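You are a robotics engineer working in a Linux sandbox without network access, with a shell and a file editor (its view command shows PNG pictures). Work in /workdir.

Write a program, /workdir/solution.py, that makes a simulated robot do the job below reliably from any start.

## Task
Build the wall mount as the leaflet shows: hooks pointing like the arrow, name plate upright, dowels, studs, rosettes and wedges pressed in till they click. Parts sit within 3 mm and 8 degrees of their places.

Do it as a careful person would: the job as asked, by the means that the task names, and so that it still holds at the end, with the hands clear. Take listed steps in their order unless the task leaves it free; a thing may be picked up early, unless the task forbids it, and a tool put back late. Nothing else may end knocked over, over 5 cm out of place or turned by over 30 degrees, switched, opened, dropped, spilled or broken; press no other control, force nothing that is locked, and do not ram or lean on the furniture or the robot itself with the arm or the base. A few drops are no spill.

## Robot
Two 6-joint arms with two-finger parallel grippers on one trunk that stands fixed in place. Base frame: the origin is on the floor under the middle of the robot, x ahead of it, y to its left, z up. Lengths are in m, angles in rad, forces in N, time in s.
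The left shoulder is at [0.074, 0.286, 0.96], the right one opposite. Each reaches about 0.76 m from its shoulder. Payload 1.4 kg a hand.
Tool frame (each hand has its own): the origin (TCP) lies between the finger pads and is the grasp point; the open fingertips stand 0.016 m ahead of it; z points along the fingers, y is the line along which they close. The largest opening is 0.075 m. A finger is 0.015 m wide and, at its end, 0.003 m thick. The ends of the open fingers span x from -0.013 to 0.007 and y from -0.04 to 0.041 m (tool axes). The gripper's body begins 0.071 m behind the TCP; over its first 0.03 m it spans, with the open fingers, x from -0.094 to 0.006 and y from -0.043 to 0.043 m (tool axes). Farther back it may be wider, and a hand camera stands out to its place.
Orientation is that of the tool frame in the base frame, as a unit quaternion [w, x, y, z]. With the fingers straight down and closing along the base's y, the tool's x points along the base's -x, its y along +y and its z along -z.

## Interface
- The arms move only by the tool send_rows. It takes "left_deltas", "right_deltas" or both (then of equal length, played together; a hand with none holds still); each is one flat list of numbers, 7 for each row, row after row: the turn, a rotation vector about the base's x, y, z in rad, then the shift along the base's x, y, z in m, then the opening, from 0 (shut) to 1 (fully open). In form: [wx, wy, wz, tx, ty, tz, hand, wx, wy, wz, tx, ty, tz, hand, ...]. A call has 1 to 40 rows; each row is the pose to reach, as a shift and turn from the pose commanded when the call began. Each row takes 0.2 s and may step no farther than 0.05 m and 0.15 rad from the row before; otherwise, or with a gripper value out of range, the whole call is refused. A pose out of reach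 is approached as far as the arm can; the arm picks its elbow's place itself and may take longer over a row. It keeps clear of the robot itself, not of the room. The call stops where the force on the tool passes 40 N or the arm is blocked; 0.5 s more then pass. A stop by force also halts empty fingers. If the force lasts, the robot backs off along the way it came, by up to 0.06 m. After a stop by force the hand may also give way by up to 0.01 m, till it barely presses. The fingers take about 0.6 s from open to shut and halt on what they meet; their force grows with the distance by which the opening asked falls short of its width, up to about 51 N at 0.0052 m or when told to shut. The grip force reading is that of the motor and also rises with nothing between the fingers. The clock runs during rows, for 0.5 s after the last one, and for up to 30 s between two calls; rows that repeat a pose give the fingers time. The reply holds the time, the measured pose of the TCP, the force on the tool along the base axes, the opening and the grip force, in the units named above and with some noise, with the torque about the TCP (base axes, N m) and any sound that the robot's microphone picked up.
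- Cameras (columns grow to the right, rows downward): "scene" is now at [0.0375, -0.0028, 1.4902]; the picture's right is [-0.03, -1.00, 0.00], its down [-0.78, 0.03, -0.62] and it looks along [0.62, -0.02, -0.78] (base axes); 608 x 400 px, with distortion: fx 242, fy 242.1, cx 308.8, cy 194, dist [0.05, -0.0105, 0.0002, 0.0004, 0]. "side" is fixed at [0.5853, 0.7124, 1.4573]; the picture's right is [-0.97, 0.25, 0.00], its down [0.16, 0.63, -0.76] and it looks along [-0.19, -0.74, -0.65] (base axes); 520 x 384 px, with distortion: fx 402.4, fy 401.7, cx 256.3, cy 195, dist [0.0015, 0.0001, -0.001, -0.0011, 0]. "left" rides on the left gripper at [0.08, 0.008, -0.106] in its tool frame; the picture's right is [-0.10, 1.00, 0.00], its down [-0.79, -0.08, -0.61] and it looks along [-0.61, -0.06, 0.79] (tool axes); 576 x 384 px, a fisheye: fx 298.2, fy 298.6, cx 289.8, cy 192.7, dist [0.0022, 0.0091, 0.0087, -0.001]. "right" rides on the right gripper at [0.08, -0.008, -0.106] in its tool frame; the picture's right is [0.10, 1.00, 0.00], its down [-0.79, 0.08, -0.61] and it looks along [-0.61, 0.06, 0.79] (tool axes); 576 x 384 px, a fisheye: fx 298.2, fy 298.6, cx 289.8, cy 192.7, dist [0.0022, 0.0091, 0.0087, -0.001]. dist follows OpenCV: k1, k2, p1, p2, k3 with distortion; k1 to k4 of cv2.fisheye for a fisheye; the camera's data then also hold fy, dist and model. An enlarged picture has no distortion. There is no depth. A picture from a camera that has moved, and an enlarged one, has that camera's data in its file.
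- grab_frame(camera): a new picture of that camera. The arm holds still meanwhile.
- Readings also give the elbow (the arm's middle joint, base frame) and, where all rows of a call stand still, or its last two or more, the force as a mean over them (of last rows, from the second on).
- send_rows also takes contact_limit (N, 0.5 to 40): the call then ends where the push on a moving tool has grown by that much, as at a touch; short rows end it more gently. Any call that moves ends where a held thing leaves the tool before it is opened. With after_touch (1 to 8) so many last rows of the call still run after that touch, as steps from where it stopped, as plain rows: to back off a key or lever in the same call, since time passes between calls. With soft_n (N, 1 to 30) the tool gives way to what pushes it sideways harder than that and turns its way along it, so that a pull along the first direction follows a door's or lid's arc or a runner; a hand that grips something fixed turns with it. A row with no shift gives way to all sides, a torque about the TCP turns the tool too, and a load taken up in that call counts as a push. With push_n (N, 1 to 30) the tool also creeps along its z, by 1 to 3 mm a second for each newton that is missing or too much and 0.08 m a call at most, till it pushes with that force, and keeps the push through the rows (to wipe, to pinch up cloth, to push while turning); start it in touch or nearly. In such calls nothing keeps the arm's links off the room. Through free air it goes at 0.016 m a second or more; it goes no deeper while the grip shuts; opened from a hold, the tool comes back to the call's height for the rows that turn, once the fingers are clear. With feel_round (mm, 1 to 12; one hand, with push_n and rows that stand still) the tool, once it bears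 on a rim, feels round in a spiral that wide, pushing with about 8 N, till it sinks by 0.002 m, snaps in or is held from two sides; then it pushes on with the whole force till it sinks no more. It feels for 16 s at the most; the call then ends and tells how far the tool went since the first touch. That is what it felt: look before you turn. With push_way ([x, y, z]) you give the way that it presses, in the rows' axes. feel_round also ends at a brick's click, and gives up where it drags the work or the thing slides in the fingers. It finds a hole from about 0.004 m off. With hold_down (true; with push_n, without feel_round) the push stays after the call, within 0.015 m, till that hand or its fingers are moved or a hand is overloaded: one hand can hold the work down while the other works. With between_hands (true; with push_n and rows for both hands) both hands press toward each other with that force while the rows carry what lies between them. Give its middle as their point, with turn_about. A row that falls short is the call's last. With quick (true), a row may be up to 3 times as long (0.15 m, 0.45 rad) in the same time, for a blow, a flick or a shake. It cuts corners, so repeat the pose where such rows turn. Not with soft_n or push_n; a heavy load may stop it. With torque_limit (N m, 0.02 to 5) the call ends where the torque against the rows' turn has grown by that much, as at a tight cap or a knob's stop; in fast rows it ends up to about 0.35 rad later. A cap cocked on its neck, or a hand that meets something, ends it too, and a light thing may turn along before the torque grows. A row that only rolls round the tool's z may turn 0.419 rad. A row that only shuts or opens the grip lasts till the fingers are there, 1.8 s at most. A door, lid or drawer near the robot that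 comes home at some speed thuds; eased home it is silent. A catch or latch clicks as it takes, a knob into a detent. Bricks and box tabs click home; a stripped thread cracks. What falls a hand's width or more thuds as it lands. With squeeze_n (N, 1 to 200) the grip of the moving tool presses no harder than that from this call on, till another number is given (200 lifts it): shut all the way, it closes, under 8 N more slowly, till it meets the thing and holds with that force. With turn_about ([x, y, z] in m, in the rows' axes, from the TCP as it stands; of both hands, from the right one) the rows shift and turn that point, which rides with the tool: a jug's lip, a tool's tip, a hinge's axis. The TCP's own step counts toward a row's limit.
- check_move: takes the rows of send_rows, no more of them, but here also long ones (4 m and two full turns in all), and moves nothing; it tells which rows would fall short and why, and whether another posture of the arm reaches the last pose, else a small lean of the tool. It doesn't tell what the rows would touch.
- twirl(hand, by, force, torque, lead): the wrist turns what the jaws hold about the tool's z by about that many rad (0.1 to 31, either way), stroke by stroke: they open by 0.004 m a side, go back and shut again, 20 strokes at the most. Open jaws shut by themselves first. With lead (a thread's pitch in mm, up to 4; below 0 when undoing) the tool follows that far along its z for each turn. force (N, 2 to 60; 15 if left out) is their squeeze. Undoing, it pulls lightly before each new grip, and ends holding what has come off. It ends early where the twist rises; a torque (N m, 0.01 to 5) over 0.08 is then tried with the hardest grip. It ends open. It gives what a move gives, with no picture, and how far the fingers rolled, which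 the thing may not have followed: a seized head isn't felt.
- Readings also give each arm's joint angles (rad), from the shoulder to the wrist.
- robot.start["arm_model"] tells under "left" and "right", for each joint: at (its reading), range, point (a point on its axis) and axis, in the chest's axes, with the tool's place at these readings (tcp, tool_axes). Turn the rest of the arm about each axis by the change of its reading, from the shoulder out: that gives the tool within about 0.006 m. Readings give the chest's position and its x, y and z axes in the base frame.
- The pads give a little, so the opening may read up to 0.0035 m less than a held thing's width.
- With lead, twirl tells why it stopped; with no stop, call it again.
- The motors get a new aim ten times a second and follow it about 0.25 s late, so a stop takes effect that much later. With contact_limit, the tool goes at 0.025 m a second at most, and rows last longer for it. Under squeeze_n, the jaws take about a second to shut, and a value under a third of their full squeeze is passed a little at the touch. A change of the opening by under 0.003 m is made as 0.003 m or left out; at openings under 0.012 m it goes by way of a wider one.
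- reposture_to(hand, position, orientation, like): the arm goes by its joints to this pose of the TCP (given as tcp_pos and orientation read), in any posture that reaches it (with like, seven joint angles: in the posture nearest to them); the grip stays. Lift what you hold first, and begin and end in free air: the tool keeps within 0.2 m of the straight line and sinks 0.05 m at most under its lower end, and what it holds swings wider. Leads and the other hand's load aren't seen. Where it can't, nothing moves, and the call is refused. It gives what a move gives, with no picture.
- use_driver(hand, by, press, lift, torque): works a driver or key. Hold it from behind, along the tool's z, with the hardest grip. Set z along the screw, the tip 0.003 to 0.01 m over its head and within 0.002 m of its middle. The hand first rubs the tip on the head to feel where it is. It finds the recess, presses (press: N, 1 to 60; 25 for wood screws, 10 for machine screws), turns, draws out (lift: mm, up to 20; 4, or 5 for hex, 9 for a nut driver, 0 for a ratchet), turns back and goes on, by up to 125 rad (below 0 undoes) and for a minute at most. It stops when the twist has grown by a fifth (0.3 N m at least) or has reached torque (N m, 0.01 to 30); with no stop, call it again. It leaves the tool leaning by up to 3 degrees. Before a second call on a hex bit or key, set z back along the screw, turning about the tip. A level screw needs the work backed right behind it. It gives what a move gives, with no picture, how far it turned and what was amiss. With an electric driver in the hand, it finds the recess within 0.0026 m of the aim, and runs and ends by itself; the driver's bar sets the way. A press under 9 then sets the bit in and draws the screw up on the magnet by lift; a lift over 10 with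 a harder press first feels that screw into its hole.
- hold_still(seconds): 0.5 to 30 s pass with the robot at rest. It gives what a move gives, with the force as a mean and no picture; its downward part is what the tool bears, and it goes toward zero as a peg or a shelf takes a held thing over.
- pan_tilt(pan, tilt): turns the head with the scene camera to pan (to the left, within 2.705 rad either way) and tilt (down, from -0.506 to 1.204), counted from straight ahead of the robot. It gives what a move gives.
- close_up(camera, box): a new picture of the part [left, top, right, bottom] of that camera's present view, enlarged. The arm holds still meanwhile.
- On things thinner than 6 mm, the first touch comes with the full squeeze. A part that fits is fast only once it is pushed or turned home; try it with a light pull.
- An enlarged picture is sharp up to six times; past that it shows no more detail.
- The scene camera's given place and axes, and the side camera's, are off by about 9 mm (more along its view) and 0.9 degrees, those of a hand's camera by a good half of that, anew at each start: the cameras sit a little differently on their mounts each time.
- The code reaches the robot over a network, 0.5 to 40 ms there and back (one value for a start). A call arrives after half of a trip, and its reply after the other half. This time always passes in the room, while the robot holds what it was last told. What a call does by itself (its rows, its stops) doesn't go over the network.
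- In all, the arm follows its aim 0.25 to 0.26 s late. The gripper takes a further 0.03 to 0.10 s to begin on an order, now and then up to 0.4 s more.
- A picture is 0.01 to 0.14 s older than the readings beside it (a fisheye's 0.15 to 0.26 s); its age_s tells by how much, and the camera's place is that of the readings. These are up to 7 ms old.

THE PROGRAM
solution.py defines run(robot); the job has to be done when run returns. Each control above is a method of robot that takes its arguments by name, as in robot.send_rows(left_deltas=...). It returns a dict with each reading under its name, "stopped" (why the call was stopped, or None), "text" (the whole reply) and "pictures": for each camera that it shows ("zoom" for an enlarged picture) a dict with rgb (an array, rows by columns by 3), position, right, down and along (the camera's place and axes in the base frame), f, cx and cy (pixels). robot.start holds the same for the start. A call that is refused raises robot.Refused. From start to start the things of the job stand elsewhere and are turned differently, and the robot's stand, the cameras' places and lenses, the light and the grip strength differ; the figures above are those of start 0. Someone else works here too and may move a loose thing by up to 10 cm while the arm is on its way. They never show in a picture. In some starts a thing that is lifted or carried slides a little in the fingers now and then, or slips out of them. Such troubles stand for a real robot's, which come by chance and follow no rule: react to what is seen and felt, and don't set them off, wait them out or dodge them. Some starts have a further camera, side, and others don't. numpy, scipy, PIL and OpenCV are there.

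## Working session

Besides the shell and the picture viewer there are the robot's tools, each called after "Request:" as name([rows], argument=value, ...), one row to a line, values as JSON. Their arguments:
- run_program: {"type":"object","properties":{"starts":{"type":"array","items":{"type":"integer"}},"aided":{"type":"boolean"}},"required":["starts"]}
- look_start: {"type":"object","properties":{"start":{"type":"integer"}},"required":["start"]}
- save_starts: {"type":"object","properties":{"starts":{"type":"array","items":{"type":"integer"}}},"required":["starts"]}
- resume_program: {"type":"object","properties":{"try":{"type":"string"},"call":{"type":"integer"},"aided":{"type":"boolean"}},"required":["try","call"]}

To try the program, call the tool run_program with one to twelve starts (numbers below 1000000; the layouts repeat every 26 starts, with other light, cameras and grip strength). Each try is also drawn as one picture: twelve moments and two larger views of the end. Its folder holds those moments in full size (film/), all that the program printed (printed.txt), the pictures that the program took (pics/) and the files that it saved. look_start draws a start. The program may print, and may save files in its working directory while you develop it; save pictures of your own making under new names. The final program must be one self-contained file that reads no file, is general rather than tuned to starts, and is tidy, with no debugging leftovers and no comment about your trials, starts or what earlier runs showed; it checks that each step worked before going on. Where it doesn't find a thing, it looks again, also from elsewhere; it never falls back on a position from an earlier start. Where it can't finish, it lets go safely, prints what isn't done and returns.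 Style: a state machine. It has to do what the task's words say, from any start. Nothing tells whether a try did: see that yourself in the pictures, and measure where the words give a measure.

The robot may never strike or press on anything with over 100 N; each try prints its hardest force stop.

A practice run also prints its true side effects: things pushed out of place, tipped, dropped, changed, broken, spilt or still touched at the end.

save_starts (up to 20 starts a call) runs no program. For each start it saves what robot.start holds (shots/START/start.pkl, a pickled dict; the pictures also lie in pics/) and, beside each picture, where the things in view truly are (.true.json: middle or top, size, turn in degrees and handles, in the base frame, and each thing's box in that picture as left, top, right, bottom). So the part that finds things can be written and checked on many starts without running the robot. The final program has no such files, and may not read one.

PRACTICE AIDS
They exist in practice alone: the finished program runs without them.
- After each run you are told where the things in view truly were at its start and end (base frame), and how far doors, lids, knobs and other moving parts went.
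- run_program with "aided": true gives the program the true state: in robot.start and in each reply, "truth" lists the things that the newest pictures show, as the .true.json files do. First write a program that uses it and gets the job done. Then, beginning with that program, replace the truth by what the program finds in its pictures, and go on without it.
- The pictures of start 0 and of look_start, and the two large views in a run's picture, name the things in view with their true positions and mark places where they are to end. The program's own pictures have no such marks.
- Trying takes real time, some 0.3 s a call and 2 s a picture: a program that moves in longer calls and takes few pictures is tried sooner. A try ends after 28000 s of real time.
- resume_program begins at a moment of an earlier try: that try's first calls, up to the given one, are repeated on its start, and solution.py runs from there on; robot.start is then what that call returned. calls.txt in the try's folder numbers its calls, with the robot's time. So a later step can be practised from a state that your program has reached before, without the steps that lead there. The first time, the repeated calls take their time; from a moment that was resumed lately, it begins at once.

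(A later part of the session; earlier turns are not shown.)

```bash
cd /workdir; cat src/55_finding.py; cat src/42_parts.py
```

```text
# ---------------------------------------------------------------- finding the parts

# Tones are log(red / green), log(blue / green) and log(green) under white light: their means and spreads.
TONES = {name: np.array(tone, np.float32) for name, tone in {
    "mat": ((-0.79, 0.72, -1.57), (0.12, 0.12, 0.45)), "table": ((-0.3, 0.37, -0.9), (0.08, 0.07, 0.45)),
    "board": ((0.03, -0.08, -0.05), (0.07, 0.12, 0.2)), "wood": ((0.0, -0.1, -1.2), (0.16, 0.22, 0.8)),
    "pale": ((-0.12, 0.04, -0.9), (0.17, 0.13, 0.9)), "walnut": ((0.2, 0.05, -2.5), (0.17, 0.15, 0.6)),
    "slate": ((-0.1, 0.3, -2.4), (0.16, 0.16, 0.55)), "brass": ((0.25, -0.95, -1.7), (0.22, 0.4, 1.0)),
    "red": ((1.3, -0.15, -3.0), (0.35, 0.25, 0.7))}.items()}
GROUNDS = ("table", "mat", "board", "wood")
COLOURS = ("pale", "walnut", "slate", "brass", "red")
WAYS = 8
LETTERS = "MY PROPS"
Guess = namedtuple("Guess", "score pose")


def best_first(guesses):
    return sorted(guesses, key=lambda guess: -guess.score)


def tone_match(tones, mean, spread):
    """The log-likelihood of each tone."""
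    return -0.5 * (((tones - mean) / spread) ** 2).sum(-1) - np.log(spread).sum()


class Evidence:
    """What a view straight down tells at each spot: how likely each colour of part is, which edges run there, and
    whether it has changed since an earlier view from the same place."""
    GRAIN = 1.2 * MM

    def __init__(self, view, covers, earlier=None):
        self.view = view
        self.zoom = view.eye[2] / view.focal[0] / self.GRAIN
        small = cv2.resize(view.light, None, fx=self.zoom, fy=self.zoom, interpolation=cv2.INTER_AREA)
        light = np.log(small + 0.004)
        tones = np.stack([light[..., 0] - light[..., 1], light[..., 2] - light[..., 1], light[..., 1]], -1)
        self.shown = cv2.erode((small.max(2) > 0).astype(np.uint8), np.ones((5, 5), np.uint8)) > 0
        for shape, T in covers:
            self.shown &= ~self.covered(shape, T)
        self.ground = self.grounds()
        plain = int(((self.ground == 1) & self.shown).sum() > 2000)
        tones -= np.median(tones[(self.ground == plain) & self.shown], axis=0) - TONES[GROUNDS[plain]][0]
        usual = np.max([self.ground_match(tones, k) for k in range(len(GROUNDS))], axis=0)
        matches = {colour: tone_match(tones, *TONES[colour]) for colour in COLOURS}
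        self.likely = {}
        for colour in COLOURS:
            rival = np.max([usual] + [matches[c] for c in COLOURS if c != colour], axis=0)
            self.likely[colour] = sum(share * np.tanh((matches[colour] - np.maximum(other, -4)) / 3)
                                      for share, other in ((0.65, usual), (0.35, rival)))
        self.likely["slate"] = np.maximum(self.likely["slate"], self.likely["brass"])
        self.light = np.log(small + 0.03)
        self.steps = self.edge_strengths(self.light)
        self.changed = np.zeros(self.shown.shape, np.float32) if earlier is None else self.changes(earlier)
        table, arrow = np.zeros((2, *self.shown.shape), np.uint8)
        self.paint(table, box_corners(TABLE_TOP[:2], (-TABLE_TOP[2], TABLE_TOP[2]), [TABLE]), 1)
        self.paint(arrow, np.c_[ARROW, np.full(3, BOARD)], 1)
        self.free = {kind: self.shown & (table > 0) for kind in KINDS}
        self.take_out(arrow > 0, flat=True)

    def changes(self, earlier):
        step = cv2.GaussianBlur(self.light - earlier, (0, 0), 0.8)
        drift = median_filter(step[::8, ::8], (15, 15, 1))
        step = np.linalg.norm(step - cv2.resize(drift, step.shape[1::-1]), axis=2)
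        return np.tanh(step / (3 * np.median(step) + 0.03) - 1)

    def take_out(self, spots, flat):
        """Notes that a known thing shows at these spots. If it is dark and flat, a small part may yet lie on it."""
        for kind, free in self.free.items():
            if not flat or kind in (BATTEN, PLATE):
                free &= ~spots
            elif kind.colour in ("walnut", "brass"):
                free &= ~spots | (self.changed > 0)

    def pixels(self, points):
        return (self.view.project(points) + 0.5) * self.zoom - 0.5

    def paint(self, canvas, corners, value):
        hull = cv2.convexHull((np.clip(self.pixels(corners), -4000, 4000) * 8).round().astype(np.int32))
        cv2.fillConvexPoly(canvas, hull, value, shift=3)

    def grounds(self):
        """Which of GROUNDS each spot shows where no part stands."""
        ground = np.zeros(self.shown.shape, np.uint8)
        self.paint(ground, TRAY.solids[0].corners, 1)
        for solid in TRAY.solids[1:]:
            self.paint(ground, solid.corners, 3)
        for solid in TRAY.solids[1:]:
            self.paint(ground, solid.corners[solid.corners[:, 2] > MM], 2)
        for mouth in TRAY.mouths:
            self.paint(ground, mouth, 3)
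        return ground

    def ground_match(self, tones, index):
        """How well each tone suits one of GROUNDS, whose tint is taken from the spots around."""
        mean, spread = TONES[GROUNDS[index]]
        region = (self.ground == index) & self.shown
        few = tones[::4, ::4]
        local = np.broadcast_to(mean, few.shape)
        for width in (2.5, 1.5):
            weight = (region[::4, ::4] * np.exp(-0.5 * (((few - local) / spread / width) ** 2).sum(-1)))[..., None]
            sums = cv2.GaussianBlur(np.dstack([few * weight, weight]).astype(np.float32), (0, 0), 12)
            local = (sums[..., :3] + 0.003 * mean) / (sums[..., 3:] + 0.003)
        local = cv2.resize(local, region.shape[::-1])
        shade = np.clip(tones[..., 2] - local[..., 2], -0.6, 0)
        local[..., 2] += shade
        near = cv2.dilate(region.astype(np.uint8), np.ones((3, 3), np.uint8)) > 0
        return np.where(near, tone_match(tones, local, spread * np.float32((1, 1, 0.6))) + 2 * shade, -20)

    @staticmethod
    def edge_strengths(light):
        right, down = (cv2.Sobel(light, cv2.CV_32F, *way, scale=1 / 8) for way in ((1, 0), (0, 1)))
        xx, xy, yy = (right * right).sum(2), (right * down).sum(2), (down * down).sum(2)
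        steps = []
        for angle in np.arange(WAYS) * np.pi / WAYS:
            c, s = np.float32(np.cos(angle)), np.float32(np.sin(angle))
            across = c * c * xx + 2 * c * s * xy + s * s * yy
            beside = np.zeros((3, 3), np.uint8)
            beside[1 + round(s), 1 + round(c)] = beside[1 - round(s), 1 - round(c)] = 1
            ridge = (across >= cv2.dilate(across, beside)) * across / (across + 3 * (xx + yy - across) + 0.07 ** 2)
            near = cv2.dilate(ridge, None)
            steps.append(np.max([ridge, 0.85 * near, 0.4 * cv2.dilate(near, None)], axis=0))
        return np.array(steps)

    def covered(self, shape, T):
        """The spots that a thing covers."""
        covered = np.zeros(self.shown.shape, np.uint8)
        for solid in shape.solids:
            self.paint(covered, apply(T, solid.corners), 1)
        return cv2.dilate(covered, None) > 0

    def newly_likely(self, kind):
        return np.clip(self.likely[kind.colour] + np.where(self.changed > 0, 0.9, 0.4) * self.changed, -1, 1)

    def spots(self, kind, count):
        """Points of the mat's plane over which the kind's colour shows most."""
        width = kind.shape.size / 5 / self.GRAIN
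        amount, edges = (cv2.GaussianBlur(layer * self.free[kind], (0, 0), width)
                         for layer in (np.maximum(self.newly_likely(kind), 0), self.steps.max(0)))
        amount *= np.minimum(edges / 0.3, 1)
        found = []
        for _ in range(count):
            _, most, _, (column, row) = cv2.minMaxLoc(amount)
            if most < 0.08:
                break
            cv2.circle(amount, (column, row), int(width * 2.5), 0, -1)
            offset = ((np.array([column, row]) + 0.5) / self.zoom - 0.5 - self.view.middle) * self.zoom * self.GRAIN
            found.append(np.r_[self.view.eye[:2] - offset[::-1], 0])
        return found

    def stencil(self, kind, T, others=()):
        """Points on the edges of a part, within it and around it, with the layer that tests each and its weight."""
        line = outline(self.view, kind.shape, T, others)
        every = slice(None, None, len(line.points) // 70 + 1)
        points, out, contour = line.points[every], line.out[every], line.contour[every]
        across = self.pixels(points + out * 1e-4) - self.pixels(points)
        ways = np.round(np.arctan2(across[:, 1], across[:, 0]) / np.pi * WAYS).astype(int) % WAYS
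        groups = [(points, ways, 1.0), ((points - out * 2.4 * MM)[contour], WAYS, 0.45),
                  (0.4 * points[contour][::2] + 0.6 * apply(T, kind.shape.middle), WAYS, 0.25),
                  ((points + out * 2.8 * MM)[contour], WAYS + 1, 0.5)]
        return (np.vstack([p for p, _, _ in groups]), np.concatenate([np.broadcast_to(k, len(p)) for p, k, _ in groups]),
                np.concatenate([np.full(len(p), weight / (len(p) + 3)) for p, _, weight in groups]))

    def layers(self, kind, new=False):
        """The layers that test a stencil; a new part is expected where the view has changed."""
        likely = self.likely[kind.colour]
        inside = self.newly_likely(kind) if new else likely
        return np.concatenate([self.steps - 0.3, [inside, -np.maximum(likely, 0)]]) * self.free[kind]

    def scores(self, layers, stencil, shifts):
        """How well a stencil fits, for each pair of these shifts along x and along y."""
        points, layer, weight = stencil
        _, rows, columns = layers.shape
        moves = -np.outer(self.view.eye[2] / (self.view.eye[2] - points[:, 2]), shifts) / self.GRAIN
        column, row = (np.clip(start[:, None] + moves + 0.5, 0, size - 1).astype(np.int32)
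                       for start, size in zip(self.pixels(points).T, (columns, rows)))
        index = ((layer[:, None] * rows + row) * columns)[:, :, None] + column[:, None, :]
        return np.tensordot(weight.astype(np.float32), layers.take(index), 1)

    def best_shift(self, kind, layers, T, shifts):
        """The score and the pose of the best shift of this pose."""
        scores = self.scores(layers, self.stencil(kind, T), shifts)
        i, j = np.unravel_index(scores.argmax(), scores.shape)
        return Guess(scores[i, j], shifted(T, (shifts[i], shifts[j], 0)))

    def guesses(self, kind, rests, layers, spot, level):
        """Near a spot, for each of these ways to rest: the best pose, and the best that faces elsewhere."""
        size, eye = kind.shape.size, self.view.eye
        step = max(self.GRAIN, size / 40)
        spread = np.array([cv2.dilate(layer, None, iterations=int(step / self.GRAIN / 2)) for layer in layers])
        found = []
        for rest in rests:
            height = level + apply(rest.pose, kind.shape.middle)[2]
            x, y, _ = spot + (eye - spot) * height / eye[2]
            yaws = np.linspace(0, rest.period, int(rest.period * size / step / 7) + 1, endpoint=False)
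            rough = best_first(self.best_shift(kind, spread, flat_pose(x, y, level, yaw) @ rest.pose,
                                               np.arange(-16, 17) * step) for yaw in yaws)
            elsewhere = [guess for guess in rough if apart(guess.pose, rough[0].pose)[1] > 2] if rest.period > 4 else []
            turns = np.linspace(-0.6, 0.6, 5) * rest.period / len(yaws) if rest.period else [0]
            for _, T in rough[:1] + elsewhere[:1]:
                poses = [nudged(T, np.r_[0, 0, 0, 0, 0, turn], apply(T, kind.shape.middle)) for turn in turns]
                found += best_first(self.best_shift(kind, layers, U, np.linspace(-2, 2, 13) * step) for U in poses)[:1]
        return best_first(found)


def read_label(view, T):
    """The name plate's pose, turned as its label shows; and how clearly the letters tell their way up."""
    letters = np.zeros((60, 400), np.uint8)
    cv2.putText(letters, LETTERS, (0, 50), cv2.FONT_HERSHEY_TRIPLEX, 2, 255, 4)
    x, y, wide, high = cv2.boundingRect(letters)
    letters = np.pad(cv2.resize(letters[y:y + high, x:x + wide], (148, 20), interpolation=cv2.INTER_AREA), 6)
    letters = cv2.GaussianBlur(letters.astype(np.float32), (0, 0), 2)
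    if T[2, 2] < 0:
        T = T @ pose(EZ * 9 * MM, rotation(EY * np.pi))
    spots = box_corners(np.arange(24, -25, -1) * MM / 4, np.arange(85, -86, -1) * MM / 4, [9 * MM])
    label = sample(view.blurred(0.5), view.project(apply(T, spots))).reshape(49, 171, 3)
    rim = sample(view.blurred(0.5), view.project(apply(T, box_corners((-0.009, 0.009), (-0.034, 0.034), [9 * MM]))))
    if np.median(label[..., 0]) < 2 * np.median(rim[:, 0]):
        return T @ pose(EZ * 9 * MM, rotation(EY * np.pi)), 0.0
    upright, turned = (cv2.matchTemplate(-label[::way, ::way, 1], letters, cv2.TM_CCOEFF_NORMED).max()
                       for way in (1, -1))
    return T @ flat_pose(0, 0, 0, 0 if upright > turned else np.pi), abs(upright - turned)


def likely_moves(shift, rise, tilt, turn):
    return np.diag([shift, shift, rise, tilt, tilt, turn])


def footings(kind, T, eye, relief):
    """The poses that look like T from the eye and in which the part stands on something."""
    ray = apply(T, kind.shape.middle) - eye
    lowest = apply(T, kind.shape.corners)[:, 2].min()
    poses = shifted(T, np.outer(np.arange(TABLE - MM, 40 * MM, 0.5 * MM) - lowest, ray / ray[2]))
    miss = np.abs(relief.clearance(apply(poses, kind.shape.skin)))
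    dips = (miss < 2 * MM) & (miss <= np.r_[miss[1:], 1]) & (miss < np.r_[1, miss[:-1]])
    return poses[dips][:3]


def overhang(kind, T, relief):
    """How far the part's middle lies beyond the points on which it stands."""
    points = apply(T, kind.shape.skin)
    heights = points[:, 2] - relief.at(points)
    touching = cv2.convexHull(points[heights < heights.min() + 2 * MM, :2].astype(np.float32))
    return max(0.0, -cv2.pointPolygonTest(touching, tuple(apply(T, kind.shape.middle)[:2]), True))


def looks_the_same(part, T):
    far, turn = apart(alike(part.kind, T), part.pose)
    return ((far < 5 * MM) & (turn < 20 * DEG)).any()


class Finder:
    """Finds and checks parts in a view straight down. The doubts are parts that a closer look did not bear out."""

    def __init__(self, view, known, covers, doubts=(), earlier=None):
        self.view, self.doubts, self.evidence = view, doubts, Evidence(view, covers, earlier)
        self.covers = [(TRAY, np.eye(4)), *covers]
        self.parts = []
        for part in known:
            self.accept(part)

    def accept(self, part):
        self.parts.append(part)
        self.evidence.take_out(self.evidence.covered(part.kind.shape, part.pose), part.kind in (BATTEN, PLATE))

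    def hiding(self, kind, T):
        """The things that may hide a part at this pose."""
        middle = apply(T, kind.shape.middle)
        return self.covers + shapes_of(part for part in self.parts if np.linalg.norm(part.middle - middle) < 0.2)

    def share_shown(self, kind, T):
        points = outline(self.view, kind.shape, T, self.hiding(kind, T)).points
        shown = sample(self.evidence.shown.astype(np.uint8), self.evidence.pixels(points)).sum()
        return shown / len(kind.shape.seen_from(apply(inverse(T), self.view.eye)))

    def confirm(self, part):
        """How well the view bears a part out where it was last seen; None if that spot is hidden."""
        if self.share_shown(part.kind, part.pose) < 0.45:
            return None
        return self.rate(part.kind, part.pose, self.evidence.layers(part.kind)).merit

    def unchanged(self, part):
        """Whether the view shows the same as the earlier one where the part is."""
        return sample(self.evidence.changed, self.evidence.pixels(part.skin)).mean() < -0.2

    def rate(self, kind, T, layers, relief=None):
        """The part fitted to the picture from this pose on, with its merit; with a relief, it is stood on that."""
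        others = self.hiding(kind, T)
        moves, doubt = likely_moves(0.5 * MM, 1e-5, 1 * DEG, 2 * DEG), 0.0
        if relief is not None:
            uneven = overhang(kind, T, relief) > 2 * MM or np.ptp(relief.at(apply(T, kind.shape.skin))) > 5 * MM
            moves = likely_moves(3 * MM, 1e-5, (8 if uneven and abs(T[2, 2]) < 0.99 else 0.3) * DEG, 8 * DEG)
        T, support = fit_pose([self.view], kind.shape, T, moves, others, (3 * MM, 1.5 * MM))
        if relief is not None:
            T = min([*footings(kind, T, self.view.eye, relief)] or [T], key=lambda U: apart(U, T)[0])
            doubt = abs(relief.clearance(apply(T, kind.shape.skin))) * 30 + overhang(kind, T, relief) * 20
            doubt = min(doubt, 0.3) + (0.1 if T[2, 2] > 0.99 else 0.2)
        score = self.evidence.scores(layers, self.evidence.stencil(kind, T, others), np.zeros(1))[0, 0]
        doubt += 0.2 * sum(other.kind is kind and looks_the_same(other, T) for other in self.doubts)
        shown = min(1.0, 1.6 * self.share_shown(kind, T))
        return Part(kind, T, (score + support.mean()) * shown - 0.3 - doubt)

    def best_near(self, kind, rests, spot, layers, relief):
        level = np.median(BARE_TRAY.at(spot + box_corners(*[np.linspace(-0.02, 0.02, 5)] * 2, [0])))
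        guesses = self.evidence.guesses(kind, rests, layers, spot, level)
        rated = [self.rate(kind, U, layers, relief) for score, T in guesses if score > max(0, guesses[0].score - 0.3)
                 for U in [*footings(kind, T, self.view.eye, relief)] or [T]]
        rated += [self.rate(kind, T, layers) for T in kind.seats if np.linalg.norm(T[:3, 3] - spot) < 0.05]
        best = max(rated, key=lambda part: part.merit, default=Part(kind, np.eye(4), -1))
        if kind is PLATE and abs(best.pose[2, 2]) > 0.7:
            best.pose, clear = read_label(self.view, best.pose)
            log("label", clear)  # dev
        return best

    def find(self, kind, count, least, hints=()):
        """Takes up to so many further parts of a kind into self.parts; it looks at the hinted points in any case."""
        relief, eye = BARE_TRAY.plus(shapes_of(self.parts)).grown(-1), self.view.eye
        hints = [eye + (hint - eye) * eye[2] / (eye[2] - hint[2]) for hint in hints]
        tried = []
        for _ in range(count):
            layers = self.evidence.layers(kind, new=True)
            for spot in hints + self.evidence.spots(kind, count + 6):
                if any(part.merit > 0.85 for _, part in tried):
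                    break
                if all(np.linalg.norm(spot - other) > kind.shape.size / 5 for other, _ in tried):
                    tried.append((spot, self.best_near(kind, kind.rests, spot, layers, relief)))
            tried.sort(key=lambda entry: -entry[1].merit)
            found = [part for _, part in tried]
            if found and found[0].merit < 0.75:
                found += [self.best_near(kind, kind.leans, spot, layers, relief) for spot, _ in tried[:2]]
            best = max(found, key=lambda part: part.merit, default=None)
            log("   ", kind.name, [round(float(p.merit), 2) for p in found])  # dev
            if best is None or best.merit < least:
                return
            self.accept(best)
            hints = []
            tried = [(spot, part) for spot, part in tried if np.linalg.norm(part.middle - best.middle) > kind.shape.size]
# ---------------------------------------------------------------- the parts
# A part's origin is the middle of its foot; its axes are the work frame's once it is fitted.

def turned_shape(*profiles, rounded=False):
    shape = Shape(1.2 * MM)
    for profile in profiles:
        shape.add_turned(np.array(profile) * MM, rounded)
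    return shape


def hook_shape():
    bends = ((19.2, 47.8, 7.2, 180, 90), (23, 60, 5, -90, 0), (21.2, 63.2, 6.8, 0, 90), (-5.2, 63.2, 6.8, 90, 180))
    profile = [(-12, 0), (12, 0)] + [(x + radius * np.cos(angle), z + radius * np.sin(angle))
                                     for x, z, radius, *ends in bends for angle in np.linspace(*ends, 4) * DEG]
    shape = Shape(3 * MM, rounding=1 * MM)
    shape.add_prism(np.array(profile) * MM, -9.53 * MM, 9.53 * MM, pose(R=rotation(EX * np.pi / 2)),
                    pieces=[(0, 1, 2, 17), (2, 3, 16, 17), (3, 4, 15, 16), range(4, 16)])
    return shape


def wedge_shape():
    shape = Shape(2 * MM)
    foot, waist, top = (np.c_[rectangle(0, 0, thick, wide), np.full(4, z)] * MM
                        for thick, wide, z in ((4.6, 16, 0), (7, 18, 11), (7, 18, 36)))
    for low, high in ((foot, waist), (waist, top)):
        sides = unit(np.cross(np.roll(low, -1, 0) - low, high - low))
        for i in range(4):
            shape.add_edge(low[i], high[i], sides[i - 1], sides[i])
            if low is foot:
                shape.add_edge(low[i - 1], low[i], -EZ, sides[i - 1])
            else:
                shape.add_edge(high[i - 1], high[i], EZ, sides[i - 1])
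    shape.solids.append(Solid(np.vstack([foot, waist, top])))
    return shape


def batten_shape():
    shape = Shape(3 * MM)
    shape.add_prism(rectangle(0, 0, 0.1856, 0.04), 0, 14 * MM)
    for side in (-1, 1):
        shape.add_hole(side * 0.079, 0, 14 * MM, 13.6 * MM)
        shape.add_slot(rectangle(side * 0.041, 0, 32.6 * MM, 20.4 * MM), 14 * MM)
    return shape


def plate_shape():
    shape = Shape(2 * MM)
    shape.add_prism(rectangle(0, 0, 0.032, 0.086), 0, 9 * MM)
    shape.add_rim(rectangle(0, 0, 24.2 * MM, 44.4 * MM), 9.4 * MM, bright=-1)
    for x, y in STUD_HOLES:
        shape.add_hole(x, y, 9 * MM, 7.7 * MM)
    return shape


def resting(shape, roll, pitch):
    """The pose of a shape that is rolled and pitched by so many degrees and rests at the origin."""
    R = rotation(EX * roll * DEG) @ rotation(EY * pitch * DEG)
    return pose(-np.r_[(R @ shape.middle)[:2], (shape.corners @ R[2]).min()], R)


# A way to rest: the pose, and the turn about the vertical after which it looks the same (0 if round).
Rest = namedtuple("Rest", "pose period")


class Kind:
    """A kind of part, with the ways in which it rests on a level ground or leans on something, and its seats in the holders.

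    Rests and leans are given as roll, pitch and period in degrees.
    """

    def __init__(self, name, count, colour, shape, rests, leans, seats=()):
        self.name, self.count, self.colour, self.shape, self.seats = name, count, colour, shape, seats
        self.rests, self.leans = ([Rest(resting(shape, roll, pitch), period * DEG) for roll, pitch, period in ways]
                                  for ways in (rests, [(*lean, 360) for lean in leans]))


DOWEL = Kind("dowel", 4, "pale",
             turned_shape([(4.8, 0), (5.6, 0.55), (6, 1.5), (6, 32.5), (5.6, 33.45), (4.8, 34)], rounded=True),
             [(0, 0, 0), (0, 90, 180)], [(0, 25), (0, 48), (0, 70)], [flat_pose(x, y, 0) for x, y in DOWEL_RACK])
BATTEN = Kind("batten", 2, "walnut", batten_shape(), [(0, 0, 180), (90, 0, 180), (25, 0, 360)], [(0, 8), (15, 8), (-15, 8)])
PLATE = Kind("plate", 1, "slate", plate_shape(), [(0, 0, 180), (0, 90, 360), (0, 25, 360)], [(12, 0), (0, 48)])
STUD = Kind("stud", 2, "brass", turned_shape([(2, 0), (3, 1.25), (3, 19)], [(7, 19), (7, 27), (4, 30)]),
            [(0, 0, 0), (0, 180, 0), (0, 80, 360)], [(0, 30), (0, 55), (0, 110), (0, 135)],
            [flat_pose(x, y, 2 * MM) for x, y in STUD_HOLDERS])
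ROSETTE = Kind("rosette", 2, "walnut",
               turned_shape([(4.8, 0), (6, 1.5), (6, 11)], [(13.93, 11), (13.93, 20.1), (10.9, 23.9), (6, 25.6), (0, 26.1)],
                            rounded=True),
               [(0, 0, 0), (0, 180, 0), (0, 90, 360), (0, 50, 360)], [(0, 25), (0, 125), (0, 155)],
               [flat_pose(x, y, 2 * MM) for x, y in ROSETTE_HOLDERS])
HOOK = Kind("hook", 4, "pale", hook_shape(),
            [(0, 0, 360), (90, 0, 360), (-90, 0, 360), (0, -90, 360), (0, 180, 360), (0, 75, 360)],
            [(70, 0), (-70, 0), (110, 0), (-110, 0), (0, -70), (0, -110), (25, -90), (-25, -90), (65, -90), (-65, -90)])
WEDGE = Kind("wedge", 4, "red", wedge_shape(), [(0, 0, 180), (0, 90, 360), (90, 0, 360), (0, 180, 180)],
             [(0, 40), (0, 65), (0, 115), (0, 140), (35, 90), (65, 0), (115, 0)],
             [flat_pose(x, y, 0) for x, y in WEDGE_RACK])
KINDS = (DOWEL, BATTEN, PLATE, STUD, ROSETTE, HOOK, WEDGE)


class Part:
    """One of the parts, where it was last seen; the place in the wall mount that it has, and whether it is home.

    A doubtful part is to be looked at from near before the work goes on.
    """

    def __init__(self, kind, T, merit=0.0):
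        self.kind, self.pose, self.merit = kind, T, merit
        self.place, self.home, self.seen_closely, self.doubtful = None, False, False, False

    @property
    def middle(self):
        return apply(self.pose, self.kind.shape.middle)

    @property
    def skin(self):
        return apply(self.pose, self.kind.shape.skin)


def shapes_of(parts):
    return [(part.kind.shape, part.pose) for part in parts]
```

```bash
cd /workdir; cat src/30_views.py; cat src/43_relief.py; cat lib.py | tail -80 | head -5; cat lg; cat crop.py
```

```text
# ---------------------------------------------------------------- pictures

Outline = namedtuple("Outline", "points out contour bright")
LINEAR = (np.arange(256, dtype=np.float32) / 255) ** 2.2


class View:
    """A picture with its lens; self.pose is the camera's pose in whichever frame the caller works in."""

    def __init__(self, picture):
        self.rgb = picture["rgb"]
        self.size = np.array(self.rgb.shape[1::-1])
        self.focal = np.array([picture["f"], picture.get("fy", picture["f"])])
        self.middle = np.array([picture["cx"], picture["cy"]]) - 0.5
        self.fisheye = picture.get("model") == "fisheye"
        self.bend = np.asarray(picture.get("dist", np.zeros(5)), float)
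        axes = np.column_stack([picture[k] for k in ("right", "down", "along")])
        self.told = pose(picture["position"], Rotation.from_matrix(axes).as_matrix())
        self.pose = self.told.copy()
        self.blurs = {}
        self.faint = 0.15
        self.shot, self.picture = CALLS[0], {k: v for k, v in picture.items() if k != "rgb"}  # dev

    @property
    def eye(self):
        return self.pose[:3, 3]

    def project(self, points, camera=None):
        camera = self.pose if camera is None else camera
        v = (np.asarray(points) - camera[:3, 3]) @ camera[:3, :3]
        k = self.bend
        if self.fisheye:
            off = np.maximum(np.hypot(v[..., 0], v[..., 1]), 1e-12)
            angle = np.minimum(np.arctan2(off, v[..., 2]), 1.5)
            s = angle * angle
            flat = v[..., :2] * (angle * (1 + s * (k[0] + s * (k[1] + s * (k[2] + s * k[3])))) / off)[..., None]
        else:
            flat = v[..., :2] / np.maximum(v[..., 2:], 1e-4)
            if k.any():
                s = np.minimum((flat * flat).sum(-1, keepdims=True), 3)
                flat = flat * (1 + s * (k[0] + s * k[1]))
        return flat * self.focal + self.middle

    def scale_at(self, point):
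        """Pixels to the metre at a point's distance."""
        ray = point - self.eye
        return self.focal[0] / (np.linalg.norm(ray) if self.fisheye else ray @ self.pose[:3, 2])

    def holds(self, pixels, border=3):
        return ((pixels > border) & (pixels < self.size - 1 - border)).all(-1)

    def light(self):
        """The picture in linear light, brightened if it is dark."""
        light = LINEAR[self.rgb]
        return light / np.float32(np.clip(np.percentile(light[::5, ::5], 97) / 0.7, 0.25, 1))

    def blurred(self, sigma):
        if sigma not in self.blurs:
            self.blurs[sigma] = cv2.GaussianBlur(self.light, (0, 0), sigma)
        return self.blurs[sigma]


def sample(image, pixels):
    """The image at the given pixel places, interpolated."""
    flat = np.asarray(pixels, np.float32).reshape(-1, 2)
    padded = np.vstack([flat, np.zeros((-len(flat) % 256 + 256, 2), np.float32)]).reshape(-1, 256, 2)
    values = cv2.remap(image, padded, None, cv2.INTER_LINEAR, borderMode=cv2.BORDER_REPLICATE)
    return values.reshape((-1,) + image.shape[2:])[:len(flat)].reshape(np.shape(pixels)[:-1] + image.shape[2:])


def painted(view, shape, T, canvas=None, value=1):
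    """A picture that holds the value wherever the shape covers the view."""
    canvas = np.zeros(view.rgb.shape[:2], np.uint8) if canvas is None else canvas
    for solid in shape.solids:
        pixels = np.clip(view.project(apply(T, solid.corners)), -5000, 5000)
        cv2.fillConvexPoly(canvas, cv2.convexHull((pixels * 8).round().astype(np.int32)), value, shift=3)
    return canvas


def mosaic(views, xs, ys, grain=0.6 * MM):
    """Joins views that share one eye into a view straight down, over these ranges of the plane z = 0."""
    eye = views[0].eye
    x, y = np.meshgrid(np.arange(xs[1], xs[0], -grain), np.arange(ys[1], ys[0], -grain), indexing="ij")
    spots = np.stack([x, y, np.zeros_like(x)], -1)[::8, ::8]
    rgb, depth = np.zeros((len(spots) * 8 - 8, spots.shape[1] * 8 - 8, 3), np.uint8), 0
    grid = np.stack(np.meshgrid(np.arange(rgb.shape[1]), np.arange(rgb.shape[0])), -1).astype(np.float32) / 8
    for view in views:
        pixels = cv2.remap(view.project(spots).astype(np.float32), grid, None, cv2.INTER_LINEAR)
        inside = np.minimum(pixels, view.size - 1 - pixels).min(-1) * view.focal[0] ** 3
        piece = cv2.remap(view.rgb, pixels, None, cv2.INTER_CUBIC)
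        shared = (np.minimum(inside, depth) > 0)[::6, ::6]
        shared &= piece[::6, ::6, 1] > 10
        gain = np.median(rgb[::6, ::6][shared] / (piece[::6, ::6][shared] + 0.5), axis=0) if shared.any() else 1
        rgb[inside > depth] = np.minimum(piece[inside > depth] * gain, 255)
        depth = np.maximum(depth, inside)
    return View({"rgb": rgb, "f": eye[2] / grain, "cx": (ys[1] - eye[1]) / grain + 0.5,
                 "cy": (xs[1] - eye[0]) / grain + 0.5, "position": eye, "right": -EY, "down": -EX, "along": -EZ})


def outline(view, shape, T, others=(), grow=0.5 * MM):
    """The edges of a shape at pose T that the view shows past the other (shape, pose) pairs."""
    seen = shape.seen_from(apply(inverse(T), view.eye))
    points, out = apply(T, seen[:, :3]), seen[:, 3:6] @ T[:3, :3].T
    keep = view.holds(view.project(points))
    for other, place in others:
        back = inverse(place)
        keep[keep] = ~other.hides(apply(back, view.eye), apply(back, points[keep]), grow)
    return Outline(points[keep], out[keep], seen[keep, 6] > 0, seen[keep, 7])


def share_shown(view, shape, T, others):
    """The share of a shape's edges that the view shows past the others."""
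    return len(outline(view, shape, T, others).points) / len(shape.seen_from(apply(inverse(T), view.eye)))


class EdgeMatch:
    """For each point of an outline, the steps in the picture that lie across it within some pixels."""

    def __init__(self, view, line, reach):
        self.view, self.line, self.reach = view, line, reach
        self.pixels = view.project(line.points)
        rays = unit(line.points - view.eye)
        along = unit(view.project(line.points + np.cross(rays, line.out) * 1e-4) - self.pixels)
        across = np.c_[-along[:, 1], along[:, 0]]
        outward = view.project(line.points + line.out * 1e-4) - self.pixels
        self.across = across * np.where((across * outward).sum(1) < 0, -1, 1)[:, None]
        stride = max(1, round(reach / 8))
        count = int(np.ceil(reach / stride)) + 2
        offsets = np.arange(-count, count + 1) * stride
        places = (self.pixels[:, None, None] + self.across[:, None, None] * offsets[:, None, None]
                  + along[:, None, None] * np.array([-1.0, 0, 1])[:, None] * stride)
        colours = sample(view.blurred(0.6 * stride), places).mean(2)
        slope = colours[:, 2:] - colours[:, :-2]
        size = np.linalg.norm(slope, axis=2)
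        before, here, after = size[:, :-2], size[:, 1:-1], size[:, 2:]
        peak = (here > before) & (here >= after)
        peak &= line.bright[:, None] * slope[:, 1:-1, :2].sum(2) <= 0
        self.places = offsets[2:-2] + stride * np.where(
            peak, 0.5 * (before - after) / np.minimum(before - 2 * here + after, -1e-6), 0)
        contrast = here / (np.linalg.norm(colours[:, 2:-2], axis=2) + 0.02)
        self.strength = np.where(peak, contrast ** 2 / (contrast ** 2 + view.faint ** 2), 0)

    def offsets(self, pixels):
        return ((pixels - self.pixels) * self.across).sum(1)

    def nearest(self, offsets, spread):
        """The best step for each point that now lies at these offsets, and how much it counts."""
        weight = self.strength / (1 + ((self.places - offsets[:, None]) / (spread * self.reach)) ** 2) ** 2
        rows, best = np.arange(len(weight)), weight.argmax(1)
        return self.places[rows, best], weight[rows, best]


def fit_edges(matches, locate, prior, spreads, start=None):
    """Finds the parameters for which locate(match, parameters) puts the outlines on their steps.

    prior holds the parameters' standard deviations; spreads are the tolerances of the rounds, as shares of
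    the reach. Returns the parameters, their information and each point's support.
    """
    x = np.zeros(len(prior)) if start is None else start.copy()
    base = [m.offsets(locate(m, x)) for m in matches]
    slopes = np.vstack([np.column_stack([(m.offsets(locate(m, x + step)) - b) / step.sum()
                                         for step in np.diag(prior * 0.01)]) for m, b in zip(matches, base)])
    reaches = np.concatenate([np.full(len(m.pixels), m.reach) for m in matches])
    for spread in spreads:
        offsets = [m.offsets(locate(m, x)) for m in matches]
        aims, weights = map(np.concatenate, zip(*[m.nearest(o, spread) for m, o in zip(matches, offsets)]))
        trust = weights / (spread * reaches) ** 2
        information = slopes.T @ (slopes * trust[:, None])
        pull = slopes.T @ (trust * (aims - np.concatenate(offsets)))
        x = x + np.linalg.solve(information + np.diag(prior ** -2.0), pull - x / prior ** 2)
    return x, information, weights


def locate_camera(views, shape, others=(), reaches=(8, 3), shift=0.02, turn=0.1):
    """Corrects the common pose of some views by a shape that stands at the origin."""
    start = views[0].pose
    prior = np.repeat([shift, turn], 3)
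    x = np.zeros(6)
    for reach in reaches:
        lines = [outline(view, shape, np.eye(4), others, 1.5 * MM) for view in views]
        if min(len(line.points) for line in lines) < 8:
            return np.zeros((6, 6)), np.zeros(1)
        matches = [EdgeMatch(view, line, reach) for view, line in zip(views, lines)]
        x, information, weights = fit_edges(
            matches, lambda m, step: m.view.project(m.line.points, nudged(start, step)), prior,
            np.geomspace(0.8, max(0.9 / reach, 0.25), 6), x)
        for view in views:
            view.pose = nudged(start, x)
    return information, weights


def fit_pose(views, shape, T, freedom, others=(), reaches=(4 * MM, 1.5 * MM)):
    """Moves a shape onto its edges in the views. The rows of freedom are the shifts and turns that it is likely to need.

    Returns the pose and the edges' support.
    """
    x, weights = np.zeros(len(freedom)), np.zeros(1)
    pivot = apply(T, shape.middle)
    for reach in reaches:
        now = nudged(T, x @ freedom, pivot)
        pixels = [max(2.0, reach * view.scale_at(pivot)) for view in views]
        lines = [outline(view, shape, now, others) for view in views]
        matches = [EdgeMatch(view, line, p) for view, line, p in zip(views, lines, pixels) if len(line.points) >= 8]
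        if not matches:
            return T, np.zeros(1)
        back = inverse(now)
        x, _, weights = fit_edges(
            matches, lambda m, step: m.view.project(apply(nudged(T, step @ freedom, pivot) @ back, m.line.points)),
            np.ones(len(x)), np.geomspace(0.8, 0.35, 5), x)
    return nudged(T, x @ freedom, pivot), weights


def search(score, spread, rounds=8, count=150):
    """The parameters with the best score, by drawing samples and narrowing in on the best of them."""
    random = np.random.default_rng(0)
    mean, covariance = np.zeros(len(spread)), np.diag(spread ** 2)
    for _ in range(rounds):
        tries = random.multivariate_normal(mean, covariance, count, method="cholesky")
        scores = np.array([score(x) - 0.01 * ((x / spread) ** 2).sum() for x in tries])
        best = tries[np.argsort(-scores)[:count // 8]]
        mean, covariance = best.mean(0), 0.7 * np.cov(best.T) + 0.15 * covariance
    return mean, score(mean)
# ---------------------------------------------------------------- heights

class Relief:
    """How high things stand at each square millimetre of the work frame."""
    CORNER = np.array([-0.6, -0.8])

    def __init__(self, heights=None):
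        self.heights = np.full((1000, 1600), TABLE, np.float32) if heights is None else heights

    def cells(self, points):
        return np.clip((points[..., :2] - self.CORNER) / MM + 0.5, 0, np.array(self.heights.shape) - 1).astype(np.int32)

    def at(self, points):
        row, column = ((points[..., k] * 1000 + (0.5 - float(self.CORNER[k]) * 1000)).astype(np.int32) for k in (0, 1))
        return self.heights.take(row * self.heights.shape[1] + column, mode="clip")

    def fill(self, corners, height, heights=None):
        hull = cv2.convexHull(np.ascontiguousarray(self.cells(corners)[:, ::-1]))
        cv2.fillConvexPoly(self.heights if heights is None else heights, hull, float(height))

    def plus(self, things):
        """A copy to which these (shape, pose) pairs are added."""
        heights = self.heights.copy()
        for shape, T in things:
            cells = self.cells(apply(T, shape.corners))
            whole = tuple(slice(low, high + 1) for low, high in zip(cells.min(0), cells.max(0)))
            before = heights[whole].copy()
            for solid in shape.solids:
                cells = self.cells(apply(T, solid.corners))
                window = tuple(slice(low, high + 1) for low, high in zip(cells.min(0), cells.max(0)))
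                spots = np.moveaxis(np.mgrid[window], 0, -1) * MM + self.CORNER - T[:2, 3]
                normals = solid.planes[:, :3] @ T[:3, :3].T
                slope = np.where(np.abs(normals[:, 2]) < 1e-6, 1e-6, normals[:, 2])
                cuts = T[2, 3] - (spots @ normals[:, :2].T + solid.planes[:, 3]) / slope
                top, bottom = cuts[..., slope > 0].min(-1), cuts[..., slope < 0].max(-1)
                heights[window] = np.maximum(heights[window], np.where(top >= bottom, top, TABLE))
            for mouth in shape.mouths if abs(T[2, 2]) > 0.95 else ():
                self.fill(apply(T, mouth), T[2, 3], heights)
            heights[whole] = np.maximum(heights[whole], before)
        return Relief(heights)

    def grown(self, millimetres):
        """A copy in which things are wider all round; narrower for a negative number."""
        disc = cv2.getStructuringElement(cv2.MORPH_ELLIPSE, (2 * abs(millimetres) + 1,) * 2)
        return Relief((cv2.dilate if millimetres > 0 else cv2.erode)(self.heights, disc))

    def clearance(self, points):
        """The least height of a cloud of points, or of each in a stack, over what stands below."""
        return (points[..., 2] - self.at(points)).min(-1)

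    def openness(self, eyes, points):
        """For each eye, the share that it sees of those points which lie above the relief."""
        points = points[points[:, 2] > self.at(points) + MM].astype(np.float32)
        rays = eyes[:, None].astype(np.float32) - points
        clear = np.ones(rays.shape[:2], bool)
        for share in np.geomspace(0.02, 0.9, 20).tolist():
            clear &= points[:, 2] + share * rays[..., 2] > self.at(points + share * rays)
        return clear.sum(1) / max(len(points), 1)


BARE_TRAY = Relief().plus([(TRAY, np.eye(4))])
import glob as _g
for _f in sorted(_g.glob('/workdir/src/*.py')): exec(compile(open(_f).read(),_f,'exec'))
import pickle,json,glob,time,sys
np.set_printoptions(precision=4,suppress=True,linewidth=200)
def loadpic(f):
#!/bin/bash
# lg RUN [awk range]: the log without the call lines
d=$(ls -d /workdir/runs/${1}* | tail -1); grep -v -E "^  #[0-9]+ (grab_frame|close_up)|^     lag|^look|^    [a-z]+ \[" $d/log.txt | { if [ -z "$A" ]; then grep -v -E "^  #[0-9]+ t.*gap [0-9./-]+$"; else cat; fi; } | awk "${2:-1}" | cut -c1-${W:-200}
# crop.py RUN tag [from to] : montage of dbg overlays, cropped around the overlay points
import sys,glob,cv2,numpy as np
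run,tag=sys.argv[1:3];a,b=(int(v) for v in sys.argv[3:5]) if len(sys.argv)>3 else (0,99999)
step=int(sys.argv[5]) if len(sys.argv)>5 else 1;S=int(sys.argv[6]) if len(sys.argv)>6 else 300
fs=[f for f in sorted(glob.glob(f'/workdir/runs/{run}/dbg/*{tag}*.jpg')) if a<=int(f.split('/')[-1][:4])<=b][::step][:24];ims=[]
for f in fs:
    im=cv2.imread(f);i=im.astype(int);m=(i[...,1]-np.maximum(i[...,0],i[...,2]))>70;y,x=np.nonzero(m)
    if len(x)>3:
        c=np.array([x.min()+x.max(),y.min()+y.max()])/2;h=max(np.ptp(x),np.ptp(y))*.7+10
    else: c=np.array(im.shape[1::-1])/2;h=c.max()
    k=S/2/h;im=cv2.warpAffine(im,np.array([[k,0,S/2-k*c[0]],[0,k,S/2-k*c[1]]]),(S,S),flags=cv2.INTER_AREA if k<1 else cv2.INTER_CUBIC)
    cv2.putText(im,f.split('/')[-1][:-4],(3,12),0,.45,(0,0,255),1);ims.append(im)
n=min(len(ims),1200//S);ims+=[ims[0]*0]*(-len(ims)%n)
cv2.imwrite('/workdir/v/a.png',np.vstack([np.hstack(ims[k:k+n]) for k in range(0,len(ims),n)]))
```

```bash
cd /workdir; for s in 26 27 28 34 71; do echo "--- $s"; W=150 ./lg 016_start$s '/^==/{s=$2" "$3} /^SAY|GIVE|CRASH|BLOCKED|release at|INJECT/{print NR,s,$0}'; done; cat lib.py
```

```text
--- 26
52 ENTER dowel BLOCKED
64 ENTER dowel BLOCKED
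204 CARRY batten SAY carry: the right hand did not get through: stopped in row 9 (right hand): the held thing left the tool; the commanded pose is now
206 RECOVER batten SAY The batten has left the fingers.
336 ENTER stud BLOCKED
393 GRASP rosette SAY grasp: the fingers did not shut on the rosette as planned
452 CHECK rosette SAY The rosette is not where it was taken to be.
518 ALIGN hook release at [ 44.4 -75.   19. ] +26/0 True
531 ALIGN hook release at [ 44.4 -75.   19. ] +21/0 True
540 ALIGN hook release at [ 44.4 -75.   19. ] +27/0 True
578 ALIGN hook release at [44.4 75.  19. ] +39/0 True
667 CHECK hook SAY The hook is not where it was taken to be.
805 ENTER wedge BLOCKED
812 ALIGN wedge SAY align: the hand or the wedge met something on the way down
814 RECOVER wedge release at [-145. -378.    0.] +31/0 False
910 PRESS wedge SAY The wedge cannot be pressed home.
929 FINISH wedge SAY Not done: 1 x wedge
--- 27
220 CHECK plate SAY The plate is off its place.
347 ENTER rosette BLOCKED
357 ENTER rosette BLOCKED
443 CHECK hook SAY The hook is not where it was taken to be.
769 FINISH None SAY Done.
--- 28
72 ALIGN dowel release at [79. 75.  6.] +54/-0 True
272 CHECK plate SAY The plate is off its place.
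439 ALIGN hook release at [ 44.4 -75.   19. ] +35/1 True
467 APPROACH hook SAY The hook is not where it was taken to be.
684 ALIGN wedge release at [-53.5 -75.   19. ] +44/-1 True
727 ALIGN wedge release at [-146.    0.    0.] -2/120 False
739 PUSH wedge SAY push: the wedge stops short
741 RECOVER wedge release at [-146.    0.    0.] -2/-30 False
747 ALIGN wedge SAY align: the hand or the wedge met something on the way down
749 RECOVER wedge release at [-106. -188.    0.] -2/-0 False
761 PUSH wedge SAY push: the wedge stops short
782 ALIGN wedge release at [28.5 75.  25. ] +37/-0 True
844 PRESS wedge SAY The wedge cannot be pressed home.
862 FINISH wedge SAY Not done: 1 x wedge
--- 34
59 APPROACH dowel SAY The dowel is not where it was taken to be.
84 CHECK dowel SAY The dowel is not where it was taken to be.
357 ENTER stud BLOCKED
367 ENTER stud BLOCKED
379 ENTER stud BLOCKED
392 ENTER stud BLOCKED
404 ENTER stud BLOCKED
405 ENTER stud SAY enter: the stud does not go in
407 RECOVER stud release at [-158.   90.    2.] +41/30 False
429 CHECK plate SAY The plate is not where it was taken to be.
456 CHECK plate SAY The plate is not where it was taken to be.
485 CHECK plate SAY The plate is not where it was taken to be.
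518 CHECK plate SAY The plate is not where it was taken to be.
546 PLAN plate GIVE UP plate
625 ALIGN hook release at [44.4 75.  19. ] +34/0 True
942 CHECK wedge SAY The wedge is not where it was taken to be.
965 CHECK wedge SAY The wedge is not where it was taken to be.
976 CHECK wedge SAY The wedge is not where it was taken to be.
990 CHECK wedge SAY The wedge is not where it was taken to be.
1001 CHECK wedge SAY The wedge is not where it was taken to be.
1012 CHECK wedge SAY The wedge is not where it was taken to be.
1018 PLAN None GIVE UP wedge
1033 FINISH None SAY Not done: 1 x plate, 1 x stud, 1 x wedge
--- 71
143 ENTER dowel BLOCKED
154 ENTER dowel BLOCKED
250 CHECK plate SAY The plate is off its place.
343 ENTER stud BLOCKED
347 ALIGN stud SAY align: the plate does not show in its place
349 RECOVER stud release at [-158.   90.    2.] -20/150 False
452 APPROACH rosette SAY The rosette is not where it was taken to be.
507 CHECK rosette SAY The rosette is not where it was taken to be.
671 ALIGN hook release at [-37.6 -75.   19. ] +34/0 True
780 CHECK wedge SAY The wedge is not where it was taken to be.
804 CHECK wedge SAY The wedge is off its place.
814 CHECK wedge SAY The wedge is not where it was taken to be.
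824 CHECK wedge SAY The wedge is not where it was taken to be.
834 CHECK wedge SAY The wedge is not where it was taken to be.
838 PLAN wedge GIVE UP wedge
857 FINISH None SAY Not done: 2 x wedge
import glob as _g
for _f in sorted(_g.glob('/workdir/src/*.py')): exec(compile(open(_f).read(),_f,'exec'))
import pickle,json,glob,time,sys
np.set_printoptions(precision=4,suppress=True,linewidth=200)
def loadpic(f):
    p=json.load(open(f[:-4]+'.json')); p={k:(np.array(v) if isinstance(v,list) else v) for k,v in p.items()}
    p['rgb']=cv2.imread(f)[:,:,::-1].copy(); return p
def overlay(view,items,scale=2,others=(),gamma=0.8):
    im=cv2.resize((255*(view.rgb/255.)**gamma).astype('u1'),None,fx=scale,fy=scale,interpolation=cv2.INTER_CUBIC)
    for k,(s,T) in enumerate(items):
        o=outline(view,s,T,[x for j,x in enumerate(items) if j!=k]+list(others))
        for u in view.project(o.points):
            cv2.circle(im,(int((u[0]+.5)*scale*16-8),int((u[1]+.5)*scale*16-8)),12,(255,0,0) if k==0 else (0,255,0),-1,cv2.LINE_AA,4)
    return im
def show(ims,out='v/a.png',cols=2):
    h=max(i.shape[0] for i in ims);w=max(i.shape[1] for i in ims);M=np.zeros((h*((len(ims)+cols-1)//cols),w*cols,3),'u1')
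    for k,i in enumerate(ims): M[(k//cols)*h:(k//cols)*h+i.shape[0],(k%cols)*w:(k%cols)*w+i.shape[1]]=i if i.ndim==3 else i[...,None]
    cv2.imwrite('/workdir/'+out,M[:,:,::-1])
def kept(run):
    L=pickle.load(open(f'/workdir/runs/{run}/keep.pkl','rb'))
    for k in L:
        v=View.__new__(View);v.__dict__.update(k['state']);v.blurs={};k['view']=v
    return L
def asview(d):
    v=View.__new__(View);v.__dict__.update(d);v.blurs={};v.faint=.15;return v
def mosaics():
    return {s:{**d,'m':asview(d['m']),'wide':asview(d['wide'])} for s,d in pickle.load(open('/workdir/v/mos.pkl','rb')).items()}
def shape_named(n):
    return gripper_shape(n) if isinstance(n,int) else TRAY if n=='tray' else LEAFLET if n=='leaflet' else next(k for k in KINDS if k.name==n).shape
def fits(run,tag=None,kind=None):
    L=[]
    with open(f'/workdir/runs/{run}/fits.pkl','rb') as f:
        while True:
            try: d=pickle.load(f)
            except EOFError: break
            if tag in (None,d['tag']) and kind in (None,d['items'][0][0]): L.append(SimpleNamespace(run=run,name=d['items'][0][0],T=d['items'][0][1],**d))
    return L
def opened(d):
    f=[picfiles(d.run)[d.shot]]
    d.view=View(loadpic(f[0]));d.view.pose=d.pose;d.shape=shape_named(d.name);d.hid=[(shape_named(n),T) for n,T in d.others];d.tool=d.others[0][1];d.file=f[0]
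    return d
@functools.lru_cache(None)
def picfiles(run):
    calls=[int(l.split()[0][1:]) for l in open(f'/workdir/runs/{run}/log.txt') if l.startswith('  #') and l.split()[1] in ('grab_frame','close_up')]
    fs=sorted((f for f in glob.glob(f'/workdir/runs/{run}/pics/*.png') if '/000_' not in f),key=lambda f:int(f.split('/')[-1].split('_')[0]))
    assert len(fs)==len(calls),(len(fs),len(calls))
    return dict(zip(calls,fs))

def job_at(run,state,nth=-1):
    """The job as it was on the nth entry into a state."""
    calls=[];c=0
    for l in open(f'/workdir/runs/{run}/log.txt'):
        if l.startswith('  #'): c=int(l.split()[0][1:])
        if l.startswith('== '+state): calls.append(c)
    job=Job(SimpleNamespace(start={}));load_state(job,f'/workdir/runs/{run}',calls[nth],state);return job
```

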